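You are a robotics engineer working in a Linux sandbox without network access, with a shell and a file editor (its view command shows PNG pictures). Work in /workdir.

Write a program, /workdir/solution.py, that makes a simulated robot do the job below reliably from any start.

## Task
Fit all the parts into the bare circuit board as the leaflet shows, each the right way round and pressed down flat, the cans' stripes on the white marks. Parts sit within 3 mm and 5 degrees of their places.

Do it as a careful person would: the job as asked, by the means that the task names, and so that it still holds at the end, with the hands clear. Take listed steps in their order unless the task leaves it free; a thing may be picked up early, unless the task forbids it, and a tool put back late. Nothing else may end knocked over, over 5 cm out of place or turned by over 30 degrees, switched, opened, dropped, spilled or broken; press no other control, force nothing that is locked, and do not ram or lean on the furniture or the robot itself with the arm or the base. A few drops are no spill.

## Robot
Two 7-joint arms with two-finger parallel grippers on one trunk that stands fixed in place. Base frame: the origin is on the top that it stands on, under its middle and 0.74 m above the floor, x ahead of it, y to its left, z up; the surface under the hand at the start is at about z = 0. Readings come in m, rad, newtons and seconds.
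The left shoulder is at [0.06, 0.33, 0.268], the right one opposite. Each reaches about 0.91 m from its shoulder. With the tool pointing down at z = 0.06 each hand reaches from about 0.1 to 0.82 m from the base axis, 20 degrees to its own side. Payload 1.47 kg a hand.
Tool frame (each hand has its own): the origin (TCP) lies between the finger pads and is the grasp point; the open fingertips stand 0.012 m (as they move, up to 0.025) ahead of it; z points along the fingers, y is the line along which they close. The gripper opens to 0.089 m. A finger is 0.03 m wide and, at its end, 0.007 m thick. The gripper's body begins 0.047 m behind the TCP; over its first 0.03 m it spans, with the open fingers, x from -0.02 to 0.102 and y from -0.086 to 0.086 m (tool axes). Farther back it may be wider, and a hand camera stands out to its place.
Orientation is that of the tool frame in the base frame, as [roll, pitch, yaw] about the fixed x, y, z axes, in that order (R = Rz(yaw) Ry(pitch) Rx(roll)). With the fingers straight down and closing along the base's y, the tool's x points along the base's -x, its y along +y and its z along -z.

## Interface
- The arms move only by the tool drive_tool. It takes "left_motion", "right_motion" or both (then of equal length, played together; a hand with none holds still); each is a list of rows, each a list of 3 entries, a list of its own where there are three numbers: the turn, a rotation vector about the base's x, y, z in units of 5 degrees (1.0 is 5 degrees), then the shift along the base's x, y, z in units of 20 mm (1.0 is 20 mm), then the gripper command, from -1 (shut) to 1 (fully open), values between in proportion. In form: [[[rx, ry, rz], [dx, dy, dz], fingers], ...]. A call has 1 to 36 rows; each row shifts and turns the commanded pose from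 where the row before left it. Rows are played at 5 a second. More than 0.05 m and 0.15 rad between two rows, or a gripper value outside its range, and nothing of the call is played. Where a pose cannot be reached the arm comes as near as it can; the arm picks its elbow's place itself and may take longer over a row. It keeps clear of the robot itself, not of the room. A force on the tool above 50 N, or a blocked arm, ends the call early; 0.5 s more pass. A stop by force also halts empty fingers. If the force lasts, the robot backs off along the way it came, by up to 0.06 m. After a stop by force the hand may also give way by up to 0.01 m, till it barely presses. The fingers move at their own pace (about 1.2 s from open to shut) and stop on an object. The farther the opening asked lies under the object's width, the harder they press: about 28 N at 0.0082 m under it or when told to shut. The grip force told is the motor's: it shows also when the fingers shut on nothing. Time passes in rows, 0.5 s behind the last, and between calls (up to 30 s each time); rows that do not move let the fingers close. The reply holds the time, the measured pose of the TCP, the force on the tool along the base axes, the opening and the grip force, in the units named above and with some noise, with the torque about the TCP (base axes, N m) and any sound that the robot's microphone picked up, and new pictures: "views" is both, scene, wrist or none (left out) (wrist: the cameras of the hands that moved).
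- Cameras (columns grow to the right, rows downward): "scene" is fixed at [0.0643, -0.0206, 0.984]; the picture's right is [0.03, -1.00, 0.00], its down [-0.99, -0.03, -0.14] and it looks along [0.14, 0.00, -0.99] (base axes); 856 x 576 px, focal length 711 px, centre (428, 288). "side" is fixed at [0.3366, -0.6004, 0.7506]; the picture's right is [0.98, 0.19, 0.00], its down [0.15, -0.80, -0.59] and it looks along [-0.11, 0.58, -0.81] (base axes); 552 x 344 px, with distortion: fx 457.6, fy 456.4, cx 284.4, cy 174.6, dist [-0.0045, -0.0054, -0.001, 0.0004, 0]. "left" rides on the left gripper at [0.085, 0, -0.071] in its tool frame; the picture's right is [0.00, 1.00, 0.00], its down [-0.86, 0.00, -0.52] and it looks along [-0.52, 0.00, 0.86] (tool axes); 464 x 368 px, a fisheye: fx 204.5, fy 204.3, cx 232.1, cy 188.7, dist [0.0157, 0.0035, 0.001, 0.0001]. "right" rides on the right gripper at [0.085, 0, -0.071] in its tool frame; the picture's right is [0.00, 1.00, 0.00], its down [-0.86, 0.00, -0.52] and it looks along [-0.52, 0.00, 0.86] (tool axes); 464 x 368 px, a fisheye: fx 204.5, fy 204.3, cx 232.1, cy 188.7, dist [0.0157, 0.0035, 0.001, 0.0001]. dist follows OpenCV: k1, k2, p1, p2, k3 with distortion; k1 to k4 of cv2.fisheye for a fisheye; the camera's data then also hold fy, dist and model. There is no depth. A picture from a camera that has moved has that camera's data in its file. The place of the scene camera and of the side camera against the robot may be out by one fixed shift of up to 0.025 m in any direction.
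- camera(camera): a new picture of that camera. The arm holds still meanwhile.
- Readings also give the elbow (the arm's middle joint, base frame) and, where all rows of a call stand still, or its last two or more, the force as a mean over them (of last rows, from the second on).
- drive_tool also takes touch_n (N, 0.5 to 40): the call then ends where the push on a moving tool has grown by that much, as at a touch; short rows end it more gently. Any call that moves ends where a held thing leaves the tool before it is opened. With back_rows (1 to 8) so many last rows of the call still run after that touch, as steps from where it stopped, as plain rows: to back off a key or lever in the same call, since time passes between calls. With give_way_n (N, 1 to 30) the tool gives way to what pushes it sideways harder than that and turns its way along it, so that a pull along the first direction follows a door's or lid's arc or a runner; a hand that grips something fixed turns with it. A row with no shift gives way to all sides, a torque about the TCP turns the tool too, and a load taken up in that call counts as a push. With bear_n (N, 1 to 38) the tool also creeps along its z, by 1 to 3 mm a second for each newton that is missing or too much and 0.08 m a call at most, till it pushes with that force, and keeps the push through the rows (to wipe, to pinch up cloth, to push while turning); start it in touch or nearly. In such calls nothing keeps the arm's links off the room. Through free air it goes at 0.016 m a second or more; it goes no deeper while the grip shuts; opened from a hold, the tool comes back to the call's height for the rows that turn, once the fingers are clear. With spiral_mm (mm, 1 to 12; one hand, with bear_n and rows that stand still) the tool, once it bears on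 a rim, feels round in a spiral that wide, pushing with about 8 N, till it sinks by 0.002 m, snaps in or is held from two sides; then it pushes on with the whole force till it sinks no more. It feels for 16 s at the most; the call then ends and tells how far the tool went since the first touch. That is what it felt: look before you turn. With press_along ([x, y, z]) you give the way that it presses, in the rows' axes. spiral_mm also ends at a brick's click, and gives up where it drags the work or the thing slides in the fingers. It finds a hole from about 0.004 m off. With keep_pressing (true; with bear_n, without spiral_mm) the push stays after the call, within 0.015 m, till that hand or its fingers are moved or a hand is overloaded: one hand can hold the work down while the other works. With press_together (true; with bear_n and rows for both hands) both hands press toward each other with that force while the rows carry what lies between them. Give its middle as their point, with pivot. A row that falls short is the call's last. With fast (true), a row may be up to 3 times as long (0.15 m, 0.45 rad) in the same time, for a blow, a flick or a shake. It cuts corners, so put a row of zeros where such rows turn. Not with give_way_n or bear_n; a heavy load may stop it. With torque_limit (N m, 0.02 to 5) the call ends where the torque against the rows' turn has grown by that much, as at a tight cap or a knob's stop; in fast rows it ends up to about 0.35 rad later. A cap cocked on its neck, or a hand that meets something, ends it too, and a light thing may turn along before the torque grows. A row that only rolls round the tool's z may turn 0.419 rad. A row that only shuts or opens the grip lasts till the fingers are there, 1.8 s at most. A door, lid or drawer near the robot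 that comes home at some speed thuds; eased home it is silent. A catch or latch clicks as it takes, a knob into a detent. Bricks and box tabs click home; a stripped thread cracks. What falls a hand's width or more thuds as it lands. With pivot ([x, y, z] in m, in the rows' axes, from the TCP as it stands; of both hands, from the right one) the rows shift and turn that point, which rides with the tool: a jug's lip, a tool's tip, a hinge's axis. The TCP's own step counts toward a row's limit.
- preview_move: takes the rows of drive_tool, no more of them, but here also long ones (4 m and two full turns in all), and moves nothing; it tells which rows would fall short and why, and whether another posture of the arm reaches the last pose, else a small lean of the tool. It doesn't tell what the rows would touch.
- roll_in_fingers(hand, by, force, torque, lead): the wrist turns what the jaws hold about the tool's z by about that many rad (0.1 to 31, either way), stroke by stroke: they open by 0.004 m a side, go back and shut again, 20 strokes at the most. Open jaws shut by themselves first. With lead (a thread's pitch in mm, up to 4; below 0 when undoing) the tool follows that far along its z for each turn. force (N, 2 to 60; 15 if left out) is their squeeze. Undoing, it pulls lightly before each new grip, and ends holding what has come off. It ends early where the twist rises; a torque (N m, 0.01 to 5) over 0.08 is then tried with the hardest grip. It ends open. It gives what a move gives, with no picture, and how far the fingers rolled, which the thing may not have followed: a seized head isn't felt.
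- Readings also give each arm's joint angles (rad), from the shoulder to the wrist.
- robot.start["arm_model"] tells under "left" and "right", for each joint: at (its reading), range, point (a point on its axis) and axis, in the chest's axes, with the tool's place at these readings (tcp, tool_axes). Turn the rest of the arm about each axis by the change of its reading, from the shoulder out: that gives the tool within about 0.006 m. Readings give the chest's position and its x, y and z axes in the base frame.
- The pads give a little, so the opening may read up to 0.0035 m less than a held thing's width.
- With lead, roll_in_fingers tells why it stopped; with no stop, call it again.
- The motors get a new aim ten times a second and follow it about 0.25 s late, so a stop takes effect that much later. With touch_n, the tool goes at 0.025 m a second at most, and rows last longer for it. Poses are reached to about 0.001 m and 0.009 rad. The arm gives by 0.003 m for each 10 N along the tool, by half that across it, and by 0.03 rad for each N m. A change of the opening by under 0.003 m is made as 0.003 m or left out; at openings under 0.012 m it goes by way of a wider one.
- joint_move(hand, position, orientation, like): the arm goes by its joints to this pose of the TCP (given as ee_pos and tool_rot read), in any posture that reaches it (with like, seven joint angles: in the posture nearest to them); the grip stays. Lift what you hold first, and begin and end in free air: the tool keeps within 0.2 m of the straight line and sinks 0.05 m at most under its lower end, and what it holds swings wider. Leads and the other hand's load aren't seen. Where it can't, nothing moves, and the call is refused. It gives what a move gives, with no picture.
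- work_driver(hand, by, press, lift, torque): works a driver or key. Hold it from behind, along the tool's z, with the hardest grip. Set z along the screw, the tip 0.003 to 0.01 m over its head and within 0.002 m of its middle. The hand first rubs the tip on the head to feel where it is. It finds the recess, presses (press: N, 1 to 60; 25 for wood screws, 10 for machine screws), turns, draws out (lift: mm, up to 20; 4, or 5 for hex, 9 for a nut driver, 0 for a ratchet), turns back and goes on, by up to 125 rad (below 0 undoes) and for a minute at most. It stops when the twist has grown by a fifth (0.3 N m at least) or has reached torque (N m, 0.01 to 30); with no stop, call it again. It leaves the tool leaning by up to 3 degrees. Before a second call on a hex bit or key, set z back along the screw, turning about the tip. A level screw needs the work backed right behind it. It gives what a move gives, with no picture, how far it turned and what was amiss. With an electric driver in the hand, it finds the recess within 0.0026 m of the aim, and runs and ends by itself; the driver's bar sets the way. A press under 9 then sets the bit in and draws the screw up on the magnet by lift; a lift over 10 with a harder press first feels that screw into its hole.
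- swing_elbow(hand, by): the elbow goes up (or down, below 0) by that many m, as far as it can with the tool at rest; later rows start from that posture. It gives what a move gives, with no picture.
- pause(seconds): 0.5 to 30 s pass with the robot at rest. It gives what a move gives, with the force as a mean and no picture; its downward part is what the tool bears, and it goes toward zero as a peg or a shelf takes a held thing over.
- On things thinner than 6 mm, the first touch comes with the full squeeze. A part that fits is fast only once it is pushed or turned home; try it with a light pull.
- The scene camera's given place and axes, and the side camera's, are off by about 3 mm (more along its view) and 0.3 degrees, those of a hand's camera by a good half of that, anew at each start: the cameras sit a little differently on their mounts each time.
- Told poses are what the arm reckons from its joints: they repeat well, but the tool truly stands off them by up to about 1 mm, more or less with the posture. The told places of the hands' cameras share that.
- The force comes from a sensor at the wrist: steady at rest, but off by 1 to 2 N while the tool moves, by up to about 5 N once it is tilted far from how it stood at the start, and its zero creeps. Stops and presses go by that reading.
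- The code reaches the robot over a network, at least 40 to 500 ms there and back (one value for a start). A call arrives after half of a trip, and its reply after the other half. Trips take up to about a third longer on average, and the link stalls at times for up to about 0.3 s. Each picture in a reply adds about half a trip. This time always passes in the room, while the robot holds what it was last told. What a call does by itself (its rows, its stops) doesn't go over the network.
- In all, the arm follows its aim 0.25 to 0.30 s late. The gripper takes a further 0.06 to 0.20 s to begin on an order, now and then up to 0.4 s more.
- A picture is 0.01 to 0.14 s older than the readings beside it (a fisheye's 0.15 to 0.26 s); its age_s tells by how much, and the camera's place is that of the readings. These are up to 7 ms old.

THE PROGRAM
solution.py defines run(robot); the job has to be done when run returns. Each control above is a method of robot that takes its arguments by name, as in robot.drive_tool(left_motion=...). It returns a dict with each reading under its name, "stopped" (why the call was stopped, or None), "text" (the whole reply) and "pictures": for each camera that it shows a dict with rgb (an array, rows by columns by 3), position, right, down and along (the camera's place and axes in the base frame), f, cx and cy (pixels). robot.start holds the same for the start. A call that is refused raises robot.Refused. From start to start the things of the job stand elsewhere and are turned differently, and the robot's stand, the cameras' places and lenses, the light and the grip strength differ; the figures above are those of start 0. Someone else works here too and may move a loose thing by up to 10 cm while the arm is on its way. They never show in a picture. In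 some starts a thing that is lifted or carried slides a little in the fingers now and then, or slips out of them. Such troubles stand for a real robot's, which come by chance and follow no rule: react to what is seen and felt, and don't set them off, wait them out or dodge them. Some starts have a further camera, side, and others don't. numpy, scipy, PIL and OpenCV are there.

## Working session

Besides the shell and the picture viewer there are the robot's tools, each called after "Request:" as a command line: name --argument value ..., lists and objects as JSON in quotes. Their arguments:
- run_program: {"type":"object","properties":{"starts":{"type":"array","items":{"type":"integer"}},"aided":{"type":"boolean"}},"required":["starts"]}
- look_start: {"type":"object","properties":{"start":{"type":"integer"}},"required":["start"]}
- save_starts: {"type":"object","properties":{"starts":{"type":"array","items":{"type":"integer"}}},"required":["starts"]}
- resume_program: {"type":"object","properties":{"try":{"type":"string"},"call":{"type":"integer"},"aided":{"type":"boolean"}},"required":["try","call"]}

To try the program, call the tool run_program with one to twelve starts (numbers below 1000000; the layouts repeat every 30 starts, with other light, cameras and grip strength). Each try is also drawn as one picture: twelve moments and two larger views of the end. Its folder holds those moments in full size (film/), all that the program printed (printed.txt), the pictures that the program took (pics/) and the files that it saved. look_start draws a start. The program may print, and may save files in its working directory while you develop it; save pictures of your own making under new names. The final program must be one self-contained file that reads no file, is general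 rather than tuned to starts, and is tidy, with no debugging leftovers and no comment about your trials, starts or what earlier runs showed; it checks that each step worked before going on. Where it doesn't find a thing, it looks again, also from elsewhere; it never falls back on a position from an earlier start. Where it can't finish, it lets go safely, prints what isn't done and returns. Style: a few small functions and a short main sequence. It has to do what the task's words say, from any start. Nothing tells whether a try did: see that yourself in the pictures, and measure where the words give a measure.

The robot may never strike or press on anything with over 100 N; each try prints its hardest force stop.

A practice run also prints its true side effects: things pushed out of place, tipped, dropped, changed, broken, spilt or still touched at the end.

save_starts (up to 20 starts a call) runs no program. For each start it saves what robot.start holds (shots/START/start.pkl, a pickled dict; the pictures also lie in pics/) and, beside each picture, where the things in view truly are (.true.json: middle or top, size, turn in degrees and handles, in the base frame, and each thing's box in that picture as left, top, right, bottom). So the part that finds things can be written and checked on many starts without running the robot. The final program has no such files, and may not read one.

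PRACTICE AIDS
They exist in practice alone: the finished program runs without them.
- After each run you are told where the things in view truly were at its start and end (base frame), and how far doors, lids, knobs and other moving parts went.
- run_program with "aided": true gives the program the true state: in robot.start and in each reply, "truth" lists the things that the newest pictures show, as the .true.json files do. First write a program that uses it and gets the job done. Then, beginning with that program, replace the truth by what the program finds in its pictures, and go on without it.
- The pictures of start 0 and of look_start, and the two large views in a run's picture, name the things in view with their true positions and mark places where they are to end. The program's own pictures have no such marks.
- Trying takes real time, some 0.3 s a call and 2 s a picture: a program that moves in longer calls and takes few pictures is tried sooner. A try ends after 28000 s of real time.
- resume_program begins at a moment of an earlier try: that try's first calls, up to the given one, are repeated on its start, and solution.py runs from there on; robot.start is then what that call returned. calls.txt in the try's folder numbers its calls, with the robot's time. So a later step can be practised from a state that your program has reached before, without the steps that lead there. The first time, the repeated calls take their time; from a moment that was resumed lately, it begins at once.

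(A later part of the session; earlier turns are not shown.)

```bash
cd /workdir && sed -n '/===== heat sink Q1/,$p' runs/031_start14/trace.txt | cut -c1-520 | sed "s/array//g; s/  */ /g" | head -70
```

```text
[1082] ===== heat sink Q1 call 833
[1095] choose right [(0.06, 'r', 178, 56, '*'), (0.1, 'l', 69, 56), (0.15, 'l', 249, 56)] 0.06
[1108] confirm [ 322.7 -338.6 14.2][ 0. 0. -0.] -> [ 322.2 -337.8 14.3][-0. 0. -0.]
[1122] closed 56.0 55.9 [-1.1 0. 0.3] [ 0.4 0.8 -0.5]
[1132] press 6 [1. 0. 5.2][0. 0.1 0.1] 11.9/0 9.3/0 7.4/0 6.5/3 5.2/7
[1134] caught
[1138] press 21 [2.7 0.2 1.6][-0. -0.3 -0.1] 4.9/8 4.7/12 3.9/14 2.7/19 2.3/21 1.6/24
[1141] press 41 [ 2.8 0.5 -3.2][ 0.4 0. -0.1] 0.2/26 -1.2/26 -3.2/26
[1143] caught
[1162] press 41 top 9.5/0 7.8/0 5.5/0 2.3/0 1.6/3 1.5/7 1.5/13 1.5/16 1.3/20 0.9/23 0.8/26 0.8/31 0.7/37 0.7/41 0.7/44
[1163] STOPPED 891 stopped in row 2 (right hand): the force on the tool passed its limit at 50 N (the readings are from after the stop); the commanded pose is now the me
[1163] TROUBLE the right hand did not get where it was sent [('[ 4.2 6. -46.7][ 0.6 -0.6 -0.2]', ([287.2, -32.1, 130. ]), 233, ([ 0.6, -0. , 0.3, 2.5, 0. , 0.6, 0.9]), ["right joints allow a turn about the tool's z of: [2.094, -3.84]", 'heard: snap', 'stops so far: 2, the hardest at 50 N', 'stopped in row 2 (right hand): the force on the tool passed its limit at 50 N (the readings are from after the stop); the commanded pose is now the measured one'])] ['persist', 'fit', 'insert', 'push_home', 'm
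[1184] spots [[472.0, 179.0, -1.0], [291.0, -27.0, 37.0], [295.0, -27.0, 31.0]]
[1245] lying 6 (([291.8, -26.5, 39.8]), 'z', ([ 0., -0., 100.]), 'x', ([ -0.2, -100. , -0. ])) [('heat sink', -90.0, 4, [290.0, -26.0, 37.0])]
[1245] choose right [(0.0, 'r', 233, 56, '*'), (0.0, 'r', 142, 12), (0.0, 'r', 53, 56)] 0.0
[1284] closed 56.0 55.9 [0.1 0. 1.1] [ 0.8 -2. 0.9]
[1286] heard: pop
[1293] press 6 [0.8 0.1 5.1][0.3 0.1 0. ] 11.2/0 8.8/-0 6.9/1 6.3/4 5.1/8
[1295] caught
[1300] press 21 SNAP [1.6 0.1 0. ][ 0.1 -0.3 0. ] 5.1/8 4.8/12 3.9/15 3.0/19 2.8/21 0.0/20
[1300] press 41 SNAP [1.6 0.1 0. ][ 0.1 -0.3 0. ] 
[1304] ===== heat sink Q2 call 967
[1304] choose right [(0.15, 'r', 110, 12, '*'), (0.15, 'r', 290, 12), (0.16, 'l', 155, 12)] 0.15
[1310] confirm [ 323.9 -232.3 14.2][ 0. 0. -0.] -> [ 322.1 -232.8 14.3][ 0. 0. -0.]
[1322] closed 12.0 12.1 [-0.7 0. -0.2] [ 0.2 1.1 -0.5]
[1331] press 6 [-0.5 0.2 5.1][-0.1 0.2 0. ] 11.7/0 9.3/0 7.5/2 5.8/4 5.1/8
[1333] caught
[1336] press 21 SNAP [-0.3 0.1 -0. ][ 0.4 -0.1 -0.1] 4.9/9 3.9/11 3.0/16 -0.0/15
[1336] press 41 SNAP [-0.3 0.1 -0. ][ 0.4 -0.1 -0.1] 
[1341] ===== brown can C4 call 995
[1347] choose left [(0.24, 'l', 74, 25, '*'), (0.4, 'l', 254, 25), (0.45, 'r', -5, 25)] 0.24
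[1354] TROUBLE the left hand did not get where it was sent [('[ 1. -0.7 4. ][-0.4 -0.2 0.1]', ([ 259.3, -347.2, 91.2]), 74, ([ 1.3, 1. , -0. , 0.8, 0. , 1.3, -1.9]), ["left joints allow a turn about the tool's z of: [1.222, -5.236]", 'stops so far: 2, the hardest at 50 N'])] ['persist', 'fit', 'take_standing', 'travel', 'move']
[1358] TROUBLE the left hand did not get where it was sent [('[-1.2 2.4 -4.1][ 0.4 -0.1 0.2]', ([ 258.9, -300. , 130. ]), 72, ([ 1.3, 0.8, -0.1, 1.2, 0. , 1.2, -1.9]), ["left joints allow a turn about the tool's z of: [1.222, -5.236]", 'stops so far: 2, the hardest at 50 N'])] ['persist', 'fit', 'search', 'ever_wider_views', 'look_round', 'travel', 'move']
[1369] spots [[260.0, -347.0, 34.0], [222.0, 11.0, 35.0], [214.0, 40.0, 25.0], [315.0, 64.0, 31.0]]
[1382] TROUBLE the left hand did not get where it was sent [('[ 7.5 223.9 39.9][0. 0.4 0.1]', ([ 259.7, -346.6, 90. ]), 14, ([ 3.1, -1. , -1.6, 2. , -1.1, 1.3, -2.4]), ['left hand out of reach, approached as far as the arm can: row 8 (row 8: joint 1 at its end (1 is at the shoulder); short by 0.032 m and 0.0 rad)', "left joints allow a turn about the tool's z of: [0.698, -5.411]", 'stops so far: 2, the hardest at 50 N'])] ['persist', 'fit', 'search', 'inspect', 'travel', 'move']
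[1383] REFUSED joint_move it found no way there; nothing moved
[1409] spots [[259.0, -348.0, 33.0], [310.0, 1.0, 30.0], [262.0, 7.0, 34.0], [224.0, 72.0, 33.0]]
[1420] PREVIEW left hand would fall short: row 7, 8, 9 (row 7: joint 1 at its end (1 is at the shoulder); short by 0.227 m and 0.0 rad; another posture of the arm reaches the last pose)
[1429] TROUBLE the left hand did not get where it was sent [('[ 7. 223.9 38.7][-0.3 -0.3 0.1]', ([ 259.4, -347.8, 90. ]), 14, ([ 3.1, -1. , -1.6, 2. , -1.1, 1.3, -2.3]), ['left hand out of reach, approached as far as the arm can: row 36 (row 36: joint 1 at its end (1 is at the shoulder); short by 0.032 m and 0.0 rad)', "left joints allow a turn about the tool's z of: [0.698, -5.411]", 'stops so far: 2, the hardest at 50 N'])] ['persist', 'fit', 'search', 'inspect', 'travel', 'move']
[1430] REFUSED joint_move it found no way there; nothing moved
[1445] spots [[260.0, -352.0, 32.0], [459.0, 142.0, 13.0]]
[1445] PREVIEW left hand would fall short: row 7, 8, 9 (row 7: joint 1 at its end (1 is at the shoulder); short by 0.229 m and 0.0 rad; another posture of the arm reaches the last pose)
[1458] TROUBLE the left hand did not get where it was sent [('[ 7.2 229. 40.5][ 0.2 -0.1 -0.1]', ([ 260.4, -351.8, 90. ]), 14, ([ 3.1, -1.1, -1.6, 2. , -1.1, 1.4, -2.3]), ['left hand out of reach, approached as far as the arm can: row 7 (row 7: joint 1 at its end (1 is at the shoulder); short by 0.033 m and 0.0 rad)', "left joints allow a turn about the tool's z of: [0.698, -5.411]", 'stops so far: 2, the hardest at 50 N'])] ['persist', 'fit', 'search', 'inspect', 'travel', 'move']
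[1460] REFUSED joint_move it found no way there; nothing moved
[1474] spots [[260.0, -352.0, 32.0], [457.0, 139.0, 13.0]]
[1474] PREVIEW left hand would fall short: row 7, 8, 9 (row 7: joint 1 at its end (1 is at the shoulder); short by 0.229 m and 0.0 rad; another posture of the arm reaches the last pose)
[1487] TROUBLE the left hand did not get where it was sent [('[ 6.5 228.5 40.2][ 0. -0.1 0.4]', ([ 259.6, -352.1, 90. ]), 14, ([ 3.1, -1.1, -1.6, 2. , -1.1, 1.4, -2.3]), ['left hand out of reach, approached as far as the arm can: row 7 (row 7: joint 1 at its end (1 is at the shoulder); short by 0.033 m and 0.0 rad)', "left joints allow a turn about the tool's z of: [0.698, -5.411]", 'stops so far: 2, the hardest at 50 N'])] ['persist', 'fit', 'search', 'inspect', 'travel', 'move']
[1489] REFUSED joint_move it found no way there; nothing moved
[1514] spots [[436.0, 152.0, 12.0]]
[1525] PREVIEW right hand would fall short: row 7, 8, 9 (row 7: joint 1 at its end (1 is at the shoulder); short by 0.028 m and 0.0 rad; another posture of the arm reaches the last pose)
[1534] TROUBLE the right hand did not get where it was sent [('[-13.3 -25.4 40.6][ 0.3 0.2 -0.1]', ([345.9, 151.9, 90. ]), -1, ([ 3.1, -1.1, -1.6, 1.8, -1.1, 1.4, -2.5]), ['right hand out of reach, approached as far as the arm can: row 1 (row 1: joint 1 at its end (1 is at the shoulder); short by 0.028 m and 0.0 rad)', "right joints allow a turn about the tool's z of: [5.411, -0.524]", 'stops so far: 2, the hardest at 50 N'])] ['persist', 'fit', 'search', 'inspect', 'travel', 'move']
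[1541] swung right [ 0.5 0.3 0.6 1.6 -0.2 1.2 -3. ]
[1562] lying 4 (([433.7, 126.4, 5.7]), 'z', ([ -5.4, 99.3, -10.7]), 'x', ([-6.5, 10.3, 99.3])) []
[1562] choose right [(2.12, 'r', 48, 45, '*'), (2.26, 'l', 32, 45), (2.26, 'r', 48, 45)] 2.12
[1595] STOPPED 1118 stopped in row 3 (right hand): the force on the tool changed by as much as was asked; the commanded pose now lies on the row's line, as far along as t
[1595] TROUBLE the right hand did not get where it was sent [('[-2.3 8.6 47.3][ 0.7 -0.1 0.3]', ([433.7, 126.4, 33.8]), 48, ([ 0.9, 0.6, 0.1, 1.6, -0.1, 1. , -2.2]), ["right joints allow a turn about the tool's z of: [5.76, -1.047]", 'stops so far: 2, the hardest at 50 N', "stopped in row 3 (right hand): the force on the tool changed by as much as was asked; the commanded pose now lies on the row's line, as far along as the tool got"])] ['persist', 'fit', 'take_lying', 'pick_up', 'close_on', 'move'
[1611] spots []
[1694] spots [[260.0, -350.0, 31.0]]
[1694] PREVIEW left hand would fall short: row 7, 8, 9 (row 7: joint 1 at its end (1 is at the shoulder); short by 0.229 m and 0.0 rad; another posture of the arm reaches the last pose)
[1709] TROUBLE the left hand did not get where it was sent [('[ 6.7 226.4 40. ][-0.4 0.3 -0. ]', ([ 260.4, -350.5, 90. ]), 14, ([ 3.1, -1. , -1.6, 2. , -1. , 1.3, -2.4]), ['left hand out of reach, approached as far as the arm can: row 5 (row 5: joint 1 at its end (1 is at the shoulder); short by 0.031 m and 0.0 rad)', "left joints allow a turn about the tool's z of: [0.698, -5.411]", 'stops so far: 2, the hardest at 50 N'])] ['persist', 'fit', 'search', 'inspect', 'travel', 'move']
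[1710] REFUSED joint_move it found no way there; nothing moved
[1725] spots [[260.0, -348.0, 34.0], [457.0, 136.0, 18.0]]
[1725] PREVIEW left hand would fall short: row 7, 8, 9 (row 7: joint 1 at its end (1 is at the shoulder); short by 0.227 m and 0.0 rad; another posture of the arm reaches the last pose)
[1739] TROUBLE the left hand did not get where it was sent [('[ 7.9 225.2 40.8][ 0.1 -0.2 0.5]', ([ 260. , -348.3, 90. ]), 14, ([ 3.1, -1.1, -1.6, 2. , -1.1, 1.4, -2.3]), ['left hand out of reach, approached as far as the arm can: row 7 (row 7: joint 1 at its end (1 is at the shoulder); short by 0.032 m and 0.0 rad)', "left joints allow a turn about the tool's z of: [0.698, -5.411]", 'stops so far: 2, the hardest at 50 N'])] ['persist', 'fit', 'search', 'inspect', 'travel', 'move']
[1740] REFUSED joint_move it found no way there; nothing moved
[1765] spots [[259.0, -348.0, 34.0], [313.0, -9.0, 31.0], [262.0, 7.0, 33.0]]
[1777] PREVIEW left hand would fall short: row 7, 8, 9 (row 7: joint 1 at its end (1 is at the shoulder); short by 0.224 m and 0.0 rad; another posture of the arm reaches the last pose)
[1786] TROUBLE the left hand did not get where it was sent [('[ 7.8 224. 40.8][-0.3 -0.3 0.3]', ([ 259. , -348.2, 90. ]), 14, ([ 3.1, -1. , -1.6, 2. , -1.1, 1.3, -2.3]), ['left hand out of reach, approached as far as the arm can: row 36 (row 36: joint 1 at its end (1 is at the shoulder); short by 0.032 m and 0.0 rad)', "left joints allow a turn about the tool's z of: [0.698, -5.411]", 'stops so far: 2, the hardest at 50 N'])] ['persist', 'fit', 'search', 'inspect', 'travel', 'move']
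[1787] REFUSED joint_move it found no way there; nothing moved
[1802] spots [[260.0, -349.0, 33.0], [463.0, 140.0, 16.0]]
```

```bash
cd /workdir && wc -l src/*.py && cat src/a_kit.py src/e_hand.py
```

```text
  242 src/a_kit.py
  212 src/b_view.py
   91 src/c_board.py
  164 src/d_find.py
  185 src/e_hand.py
   92 src/f_bench.py
   98 src/g_grip.py
  143 src/h_insert.py
  163 src/i_fallen.py
   57 src/j_job.py
 1447 total
"""Fit the parts into the circuit board in the leaflet's order, guided by the hand cameras.

Lengths are in metres, except in the drawings of the kit, which are in millimetres. A part's
frame has x to its right, y to its back and z up, from the middle of its pins on its underside;
the board's frame has the same axes, from the middle of its top.
"""
import contextlib
import copy
import functools
import itertools
from collections import namedtuple

import cv2
import numpy as np
from scipy.ndimage import gaussian_filter
from scipy.optimize import least_squares
from scipy.spatial import ConvexHull
from scipy.spatial.transform import Rotation

MM = 0.001
X, Y, Z = np.eye(3)
HUB = np.array([0.27, 0, 0.13])  # a place for the tool in easy reach of both hands, and above all parts
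SHOULDERS = {1: np.array([0.06, 0.33]), -1: np.array([0.06, -0.33])}
FEET = [*SHOULDERS.values(), np.zeros(2)]  # where the two arms and the trunk stand on the bench


# ---------------------------------------------------------------- poses

def pose(place=(0, 0, 0), axes=np.eye(3)):
    matrix = np.eye(4)
    matrix[:3, :3], matrix[:3, 3] = axes, place
    return matrix


def turn(axis, degrees):
    return Rotation.from_rotvec(np.radians(degrees) * np.asarray(axis)).as_matrix()


def turn_between(start, end):
    return Rotation.from_matrix(end[:3, :3] @ start[:3, :3].T).as_rotvec()


def nudged(frame, step, about=None):
    """The frame shifted by step[:3] and turned by step[3:] about a point, by default its origin."""
    about = frame[:3, 3] if about is None else about
    axes = Rotation.from_rotvec(step[3:]).as_matrix()
    return pose(about + step[:3] - axes @ about, axes) @ frame


def carried(frame, points):
    return np.asarray(points) @ frame[:3, :3].T + frame[:3, 3]


def unit(vectors):
    return vectors / np.linalg.norm(vectors, axis=-1, keepdims=True)


def degrees_between(start, end):
    return np.degrees(np.linalg.norm(turn_between(start, end)))


def righting(up):
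    """The least turn that brings a direction upright."""
    return Rotation.align_vectors([Z], [up])[0]


inverse = np.linalg.inv


# ---------------------------------------------------------------- the kit

Solid = namedtuple("Solid", "material normals offsets faces corners")
MATERIALS = dict(black=(36, 36, 39), metal=(175, 177, 182), blue=(32, 80, 155), yellow=(185, 175, 62),
                 green=(45, 115, 72), red=(150, 42, 48), orange=(175, 92, 33), brown=(88, 64, 58),
                 copper=(122, 72, 37), tan=(140, 128, 80), shaded=(85, 85, 88), lettering=(105, 130, 180))
SIGHTS = np.array([turn(Z, 137.5 * n) @ turn(Y, np.degrees(np.arccos(z))) @ Z
                   for n, z in enumerate(np.linspace(-0.995, 0.995, 200))])
PIN = 6 * MM


def prism(material, outline, low, high, axis=2):
    """A convex solid: an anticlockwise outline drawn out along an axis. Round sides are one face."""
    outline = np.array(outline, float)
    count = len(outline)
    sides = unit((np.roll(outline, -1, 0) - outline) @ [[0, -1], [1, 0]])
    normals = np.vstack([np.c_[sides, np.zeros(count)], -Z, Z])
    offsets = np.r_[(sides * outline).sum(1), -low, high]
    faces = np.r_[np.arange(count) * (count == 4), 4, 5]
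    corners = np.array([(*point, height) for point in outline for height in (low, high)])
    return Solid(material, np.roll(normals, axis + 1, 1), offsets * MM, faces, np.roll(corners, axis + 1, 1) * MM)


def box(material, x, y, z):
    """A box; each side is given as a range, or as a width about the middle."""
    (x0, x1), (y0, y1) = (side if isinstance(side, tuple) else (-side / 2, side / 2) for side in (x, y))
    return prism(material, [(x0, y0), (x1, y0), (x1, y1), (x0, y1)], *z)


def arc(radius, degrees=range(0, 360, 15), middle=(0, 0)):
    return middle + radius * np.c_[np.cos(np.radians(degrees)), np.sin(np.radians(degrees))]


def can(material, radius, height):
    return [prism(material, arc(radius), 0, height),
            prism("metal", arc(0.8 * radius), height - 1, height + 0.1),
            prism("metal", arc(radius + 0.2, range(-122, -57, 16)), 0.11 * height, height - 0.3)]


def hull(corners):
    planes = np.unique(ConvexHull(corners).equations.round(6), axis=0)
    return Solid(None, planes[:, :3], -planes[:, 3], np.zeros(len(planes), int), corners)


def gaps(points, things):
    """For each point: how far it lies outside the nearest of some things, each a convex solid and its pose."""
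    return np.min([(carried(inverse(frame), points) @ solid.normals.T - solid.offsets).max(-1)
                   for solid, frame in things], axis=0)


def cast(solids, frame, origin, rays):
    """For each ray: the face that it meets first (6 numbers a solid, -1 for none) and its distance."""
    local = inverse(frame)
    origin, rays = carried(local, origin), (rays.reshape(-1, 3) @ local[:3, :3].T).astype(np.float32)
    face, depth = np.full(len(rays), -1), np.full(len(rays), np.inf, np.float32)
    for number, solid in enumerate(solids):
        slope = solid.normals.astype(np.float32) @ rays.T + 1e-9
        distance = (solid.offsets - solid.normals @ origin).astype(np.float32)[:, None] / slope
        entries = np.where(slope < 0, distance, 0)
        entry = entries.max(0)
        hit = np.flatnonzero((entry < np.where(slope > 0, distance, np.inf).min(0)) & (entry < depth) & (entry > 0))
        face[hit], depth[hit] = 6 * number + solid.faces[entries[:, hit].argmax(0)], entry[hit]
    return face, depth


def facing_grid(middle, ahead, radius, step):
    """A square of points across a line of sight, set askew so that no edge runs along its rows."""
    across = turn(ahead, 27) @ unit(np.cross(ahead, np.eye(3)[np.abs(ahead).argmin()]))
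    axes = np.array([across, np.cross(ahead, across)])
    ticks = np.arange(-radius, radius + step, step)
    return middle + np.dstack(np.meshgrid(ticks, ticks)) @ axes, axes


class Kind:
    """A kind of part: its body, its pins, and how far above its underside the fingertips go."""

    def __init__(self, name, body, pins, tip, pin_width=1.0, rolls=False):
        self.name, self.body, self.tip, self.rolls = name, body, tip * MM, rolls
        self.pins, self.pin_width = np.array([(x, y, 0) for x, y in pins]) * MM, pin_width * MM
        self.whole = body + [box("metal", (x - pin_width / 2, x + pin_width / 2), (y - 0.5, y + 0.5), (-PIN / MM, 0))
                             for x, y in pins]
        self.materials = sorted({solid.material for solid in body})
        self.hull = hull(np.vstack([solid.corners for solid in body]))
        self.low, self.high = self.hull.corners.min(0), self.hull.corners.max(0)
        self.size, self.middle = self.high - self.low, (self.high + self.low) / 2
        self.radius = np.linalg.norm(self.hull.corners - self.middle, axis=1).max()

    def looks(self):
        """For each of the SIGHTS: evenly spread points of the body that show, their materials, and each one's area."""
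        step = self.radius / 11
        materials = np.array([self.materials.index(solid.material) for solid in self.body] + [-1])
        points, shown = [], []
        for sight in SIGHTS:
            eye = self.middle + 0.15 * sight
            rays = unit(facing_grid(self.middle, -sight, self.radius, step)[0].reshape(-1, 3) - eye)
            face, depth = cast(self.body, pose(), eye, rays)
            order = np.argsort(depth)
            points.append(eye + rays[order] * np.minimum(depth[order], 0.15 + self.radius)[:, None])
            shown.append(materials[face[order] // 6])
        count = (np.array(shown) >= 0).sum(1).max()
        return np.array(points, np.float32)[:, :count], np.array(shown)[:, :count], (step / MM) ** 2

    def rests(self):
        """The ways to rest on level ground, standing in holes first: which way is up, and the height of the middle."""
        shell, rests = hull(np.vstack([solid.corners for solid in self.whole])), []
        for height, *down in sorted(zip(shell.offsets - shell.normals @ self.middle, *shell.normals.T)):
            up = -np.array(down)
            if gaps(self.middle - height * up, [(shell, pose())]) < 0.4 * MM and all(up @ old < 0.95 for old, _ in rests):
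                rests.append((up, height))
        return [(Z, self.middle[2]), *rests]


RELAY = Kind("relay", [box("blue", 19, 15.4, (0, 15.5)), box("lettering", 13, 2, (15, 15.6))],
             [(-6, 6), (7, 0), (-6, -6)], 3)
BUZZER = Kind("buzzer", [prism("black", arc(6), 0, 9.5), prism("metal", arc(1, range(0, 360, 45)), 9, 9.6)],
              [(-3.8, 0), (3.8, 0)], 2, rolls=True)
SMALL_TRANSFORMER = Kind("small transformer", [
    box("black", 18, 16, (0, 3)), box("blue", 19, 6, (3, 18)), box("yellow", 12.5, 14.5, (4.5, 15))],
    [(0, 6), (-6, -6), (6, -6)], 4)
TERMINAL = Kind("terminal", [box("green", 16, 12, (0, 17))]
                + [prism("metal", arc(2.3, range(0, 360, 30), (x, 0)), 16, 17.1) for x in (-3.8, 3.8)]
                + [box("black", (x - 2.2, x + 2.2), (-6.1, -5), (2.3, 7.3)) for x in (-3.8, 3.8)],
                [(-3.8, 0), (3.8, 0)], 4)
FILM = Kind("film capacitor", [box("red", 24.8, 9.2, (0.6, 19))], [(-11, 0), (11, 0)], 5)
FUSE = Kind("fuse", [box("orange", 19, 5, (0, 10)), box("orange", 19, 6, (10, 12.5))],
            [(-4.6, 0), (4.6, 0)], 3.5, pin_width=5)
BLACK_CAN = Kind("black can", can("black", 8, 26.3), [(0, 3.75), (0, -3.75)], 10, rolls=True)
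CARD = Kind("control card", [
    box("green", 40, 1.6, (3.5, 28)), box("black", 34, 4, (0, 3.5)),
    box("black", (-14, 2), (-3.5, -0.8), (12, 20)), box("blue", (7.5, 16.5), (-5, -0.8), (14.5, 23.5))],
    [(-15, 0), (-10, 0), (15, 0)], 16)
HEAT_SINK = Kind("heat sink", [box("metal", 56, (-3.5, -0.5), (0, 38))]
                 + [box("shaded", (x - 0.6, x + 0.6), (-0.5, 8.5), (0, 38)) for x in np.linspace(-27.4, 27.4, 11)]
                 + [box("shaded", 54, (-0.5, -0.4), (0, 37.8))]
                 + [box("black", (x - 5, x + 5), (-8, -3.5), (4, 13)) for x in (-17, 0, 17)],
                 [(-24, 0), (24, 0), (0, -7)], 22)
BROWN_CAN = Kind("brown can", can("brown", 12.5, 39.3), [(0, 5), (0, -5)], 22, rolls=True)
INDUCTOR = Kind("inductor", [box("tan", 16, 26, (0, 2))]
                + [prism("copper", arc(r, middle=(0, 19.5)), -x, x, axis=0) for r, x in ((17.6, 4), (15.3, 7.2))],
                [(0, 10), (0, -10)], 15)
LARGE_TRANSFORMER = Kind("large transformer", [
    box("black", 36, 38, (0, 4)), box("yellow", 42, 15, (1.5, 42)), box("yellow", 29, 33, (10, 34)),
    box("black", 33, 35, (34, 35.5)), box("metal", 32, 9, (41, 42.1))],
    [(-10, 16), (10, 16), (-15, -16), (-5, -16), (5, -16), (15, -16)], 18)
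STRIPED = (BLACK_CAN, BROWN_CAN)
KEYED = (RELAY, SMALL_TRANSFORMER, LARGE_TRANSFORMER)  # these look alike from front and back, but their pins don't

Site = namedtuple("Site", "name kind x y z")
LEAFLET = [
    Site("K1", RELAY, 82, -38, 0), Site("BZ", BUZZER, -26, -28, 0),
    Site("T2", SMALL_TRANSFORMER, -52, -38, 0), Site("J1", TERMINAL, -84, -38, 0),
    Site("C5", FILM, 46, -19, 0), Site("C6", FILM, 46, -42, 0),
    Site("F1", FUSE, -84, 34, 8), Site("F2", FUSE, -84, 8, 8),
    Site("C1", BLACK_CAN, -52, 40, 0), Site("C2", BLACK_CAN, -52, 16, 0), Site("C3", BLACK_CAN, -52, -8, 0),
    Site("U1", CARD, 4, -42, 0),
    Site("Q1", HEAT_SINK, -4, 44, 0), Site("Q2", HEAT_SINK, 64, 44, 0),
    Site("C4", BROWN_CAN, 46, 10, 0), Site("L1", INDUCTOR, 84, 4, 0),
    Site("T1", LARGE_TRANSFORMER, -4, 3, 0)]
MAT_TOP, BOARD_TOP = 14 * MM, 20 * MM
BOARD_SIZE = (200 * MM, 110 * MM)
HOLDER = ([box(None, 242, 146, (-20, 0))]
          + [box(None, (x - 9, x + 9), (y - 4, y + 4), (0, 6)) for x in (-106, 106) for y in (-22, 24)]
          + [box(None, (-96, -72), (y - 4, y + 4), (0, 8)) for y in (8, 34)])


def seat(site):
    """A site's pose on the board."""
    return pose(np.array([site.x, site.y, site.z]) * MM)


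PADS = np.vstack([carried(seat(site), site.kind.pins) for site in LEAFLET if not site.z])


# ---------------------------------------------------------------- the hands

DOWN = turn(Y, 180)
WIDEST = 89 * MM
PARKED = [0.6, -0.9, -0.87, 2.2, -0.64, 1.6, -2.35]  # joint angles that turn a shoulder out of the other arm's way
Grip = namedtuple("Grip", "kind held width")  # held: the part's pose in the tool's frame


class Trouble(Exception):
    """A step did not go as planned."""


class Astray(Trouble):
    """A hand did not get where it was sent."""


def pointing_down(place, yaw=0, pitch=0):
    return pose(place, turn(Z, yaw) @ turn(Y, pitch) @ DOWN)


def backed(tool, distance):
    return tool @ pose(-distance * Z)


def yaw_of(tool):
    _, _, z, w = Rotation.from_matrix(tool[:3, :3] @ DOWN.T).as_quat()
    return np.degrees(2 * np.arctan2(z, w))


def raised(tool):
    """The tool drawn back along its fingers to the height at which it travels."""
    return backed(tool, max(HUB[2] - tool[2, 3], 0) / max(-tool[2, 2], 0.5))


def fingertip(opening):
    """How far the fingertips stand ahead of the tool's origin."""
    return np.interp(opening / MM, [30, 45, 60, 89], [25, 23.7, 21, 12.5]) * MM


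def fingers(opening, stroke=0):
    """The fingers' pads, shanks and links in the tool's frame, with the room they need to open by a stroke."""
    tip, half = fingertip(opening) / MM, opening / MM / 2
    return [box(None, width, (side * half, side * (half + thick + stroke / MM / 2))[::side], (tip - back, tip - front))
            for side in (1, -1)
            for width, thick, front, back in ((30, 7, 0, 38), (19, 13, 6.5, 38), (22, 19, 38, 50), (26, 36, 50, 70))]


class Hand:
    """One arm: its readings, the pose it was last sent to, its camera's mount, and the board as it sees it."""

    def __init__(self, robot, name, side):
        self.robot, self.name, self.side = robot, name, side
        self.board, self.grip, self.asked, self.snapped = None, None, WIDEST, False
        self.rest = pointing_down([0.33, 0.55 * side, 0.30], 50 * side)
        self.read(robot.start)
        self.aim = self.tool
        self.mount = inverse(self.tool) @ told_pose(robot.start["pictures"][name])

    def read(self, reply):
        axes = Rotation.from_euler("xyz", reply[self.name + "_tool_rot"]).as_matrix()
        self.tool = pose(reply[self.name + "_ee_pos"], axes)
        self.force, self.opening = np.array(reply[self.name + "_contact_force"]), reply[self.name + "_opening"]
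        self.joints = np.array(reply[self.name + "_joint angles"])
        self.snapped |= "snap" in reply.get("text", "")

    def rows(self, goals, pace, turning):
        rows, fingers_at = [], float(np.clip(2 * self.asked / WIDEST - 1, -1, 1))
        for start, goal in zip([self.aim, *goals], goals):
            shift, angle = goal[:3, 3] - start[:3, 3], np.degrees(turn_between(start, goal))
            count = int(max(np.linalg.norm(shift) / pace, np.linalg.norm(angle) / turning)) + 1
            rows += [[(angle / 5 / count).tolist(), (shift / 0.02 / count).tolist(), fingers_at]] * count
        return rows

    def drive(self, goals, pace=40 * MM, **options):
        """Go through some poses; the reply is returned. A part that leaves the fingers is a trouble."""
        rows = self.rows(goals, pace, 8)
        for first in range(0, len(rows), 36):
            reply = self.robot.drive_tool(**{self.name + "_motion": rows[first:first + 36]}, **options)
            cut_short = reply["stopped"] or "out of reach" in reply["text"]
            if cut_short:
                break
        self.read(reply)
        self.aim = self.tool if cut_short else goals[-1]
        if self.grip and self.opening < max(self.grip.width - 5 * MM, 1 * MM):
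            self.grip = None
            raise Trouble("the part slipped out of the fingers")
        return reply

    def move(self, *goals, pace=40 * MM, **options):
        """Go through some poses in free air, and check the arrival."""
        self.drive(goals, pace, **options)
        shift, angle = (goals[-1] - self.tool)[:3, 3], turn_between(self.tool, goals[-1])
        if np.linalg.norm(shift) > 4 * MM or np.linalg.norm(angle) > 0.06:
            self.aim = self.tool
            raise Astray(f"the {self.name} hand did not get where it was sent")
        self.aim = nudged(self.tool, np.r_[shift.clip(-0.7 * MM, 0.7 * MM), angle.clip(-0.006, 0.006)])

    def bearing(self, tool):
        out = tool[:2, 3] - SHOULDERS[self.side]
        return np.degrees(np.arctan2(out[1], out[0]))

    def heading(self, tool):
        """The tool's yaw from the arm's own direction, in degrees along the range that the wrist can turn."""
        return (self.side * (yaw_of(tool) - self.bearing(tool)) + 15) % 360 - 15

    def route(self, goal, hub=HUB):
        """Up, across with the fingers down, and down; a large turn is made at a hub, the way the wrist allows."""
        start = self.aim
        yaw = self.heading(pose(HUB, goal[:3, :3])) - self.heading(pose(HUB, start[:3, :3]))
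        turning = [pointing_down(hub, yaw_of(start) + self.side * yaw * part) for part in (0, 1 / 3, 2 / 3, 1)]
        leave, arrive = (pointing_down(raised(tool)[:3, 3], yaw_of(tool)) for tool in (start, goal))
        return [raised(start), leave, *(turning if abs(yaw) > 100 else []), arrive, raised(goal), goal]

    def swing_to(self, tool, joints):
        """Rise, and go by the joints to a high pose, in the posture nearest to some angles."""
        self.drive([pose(max(0.24 - self.tool[2, 3], 0) * Z) @ self.tool])
        angles = Rotation.from_matrix(tool[:3, :3]).as_euler("xyz").tolist()
        self.read(self.robot.joint_move(hand=self.name, position=tool[:3, 3].tolist(), orientation=angles, like=joints))
        self.aim = self.tool

    def travel(self, goal):
        """Go to a far pose; where a joint comes to its end on the way, start anew with the elbow up."""
        try:
            self.move(*self.route(goal))
        except Astray:
            if np.abs(self.joints[::2]).max() < 3:
                raise
            elbow_up = [-11 - self.side * self.bearing(goal), 0, 0, 130, 0, 60, self.heading(goal) - 175]
            self.swing_to(pointing_down([*goal[:2, 3], 0.24], yaw_of(goal)), np.radians(elbow_up).tolist())
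            self.move(*self.route(goal))

    def roll_to(self, goal):
        """Go to a pose close by, rolling about the tool's axis the way the wrist allows."""
        roll = self.side * (self.heading(self.aim) - self.heading(goal))
        self.move(*(self.aim @ pose(axes=turn(Z, roll * part)) for part in (1 / 3, 2 / 3)), goal)

    def park(self):
        """Go out of the other arm's way."""
        if np.linalg.norm((self.tool - self.rest)[:3, 3]) > 0.02:
            with contextlib.suppress(Astray):
                self.move(*self.route(self.rest, [0.30, 0.17 * self.side, 0.27]))
            if np.abs(self.joints - PARKED).max() > 0.35:
                self.swing_to(self.rest, PARKED)

    def strain(self, tool):
        """How awkward a pose is: near the arm's foot, at arm's length, or at the end of the wrist's range."""
        out = np.linalg.norm(tool[:2, 3] - SHOULDERS[self.side])
        room = min(np.linalg.norm(carried(tool, [0.1, 0, -0.07])[:2] - foot) for foot in FEET)
        wound = abs(self.heading(tool) - 165) > 160
        return 3 * max(0.25 - out, 0) + max(out - 0.62, 0) + 5 * max(0.13 - room, 0) + 0.15 * wound

    def can_reach(self, goal):
        try:
            rows = self.rows(self.route(goal), 1, 179)
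            text = self.robot.preview_move(**{self.name + "_motion": rows})["text"]
        except self.robot.Refused:
            return False
        return "every row is in reach" in text or ("joint 1" in text and "another posture" in text)

    def open(self, width):
        self.grip, self.asked = None, width
        self.drive([self.aim])

    def close_on(self, frame, grip):
        """Go in over a part at a pose, feeling for what may be in the way, and close the fingers on it."""
        tool = frame @ inverse(grip.held)
        self.move(backed(tool, 8 * MM), pace=10 * MM, touch_n=8)
        self.move(tool, pace=2 * MM, touch_n=5)
        self.open(0)
        if abs(self.opening - grip.width) > 4 * MM:
            self.open(min(max(self.opening, grip.width) + 8 * MM, WIDEST))
            raise Trouble("the fingers did not close on the part as planned")
        short = carried(inverse(self.tool), tool[:3, 3]) * [1, 0, 1]
        self.grip = Grip(grip.kind, pose(short) @ grip.held, self.opening)

    def fingers(self):
        return [(solid, self.tool) for solid in fingers(max(self.opening, 0))]

    def look(self):
        """A picture of the hand's camera once the arm has settled, without the fingers."""
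        self.drive([self.aim] * 3)
        picture = self.robot.camera(camera=self.name)["pictures"][self.name]
        return View(picture, self.tool, self.mount).without(self.fingers())
```

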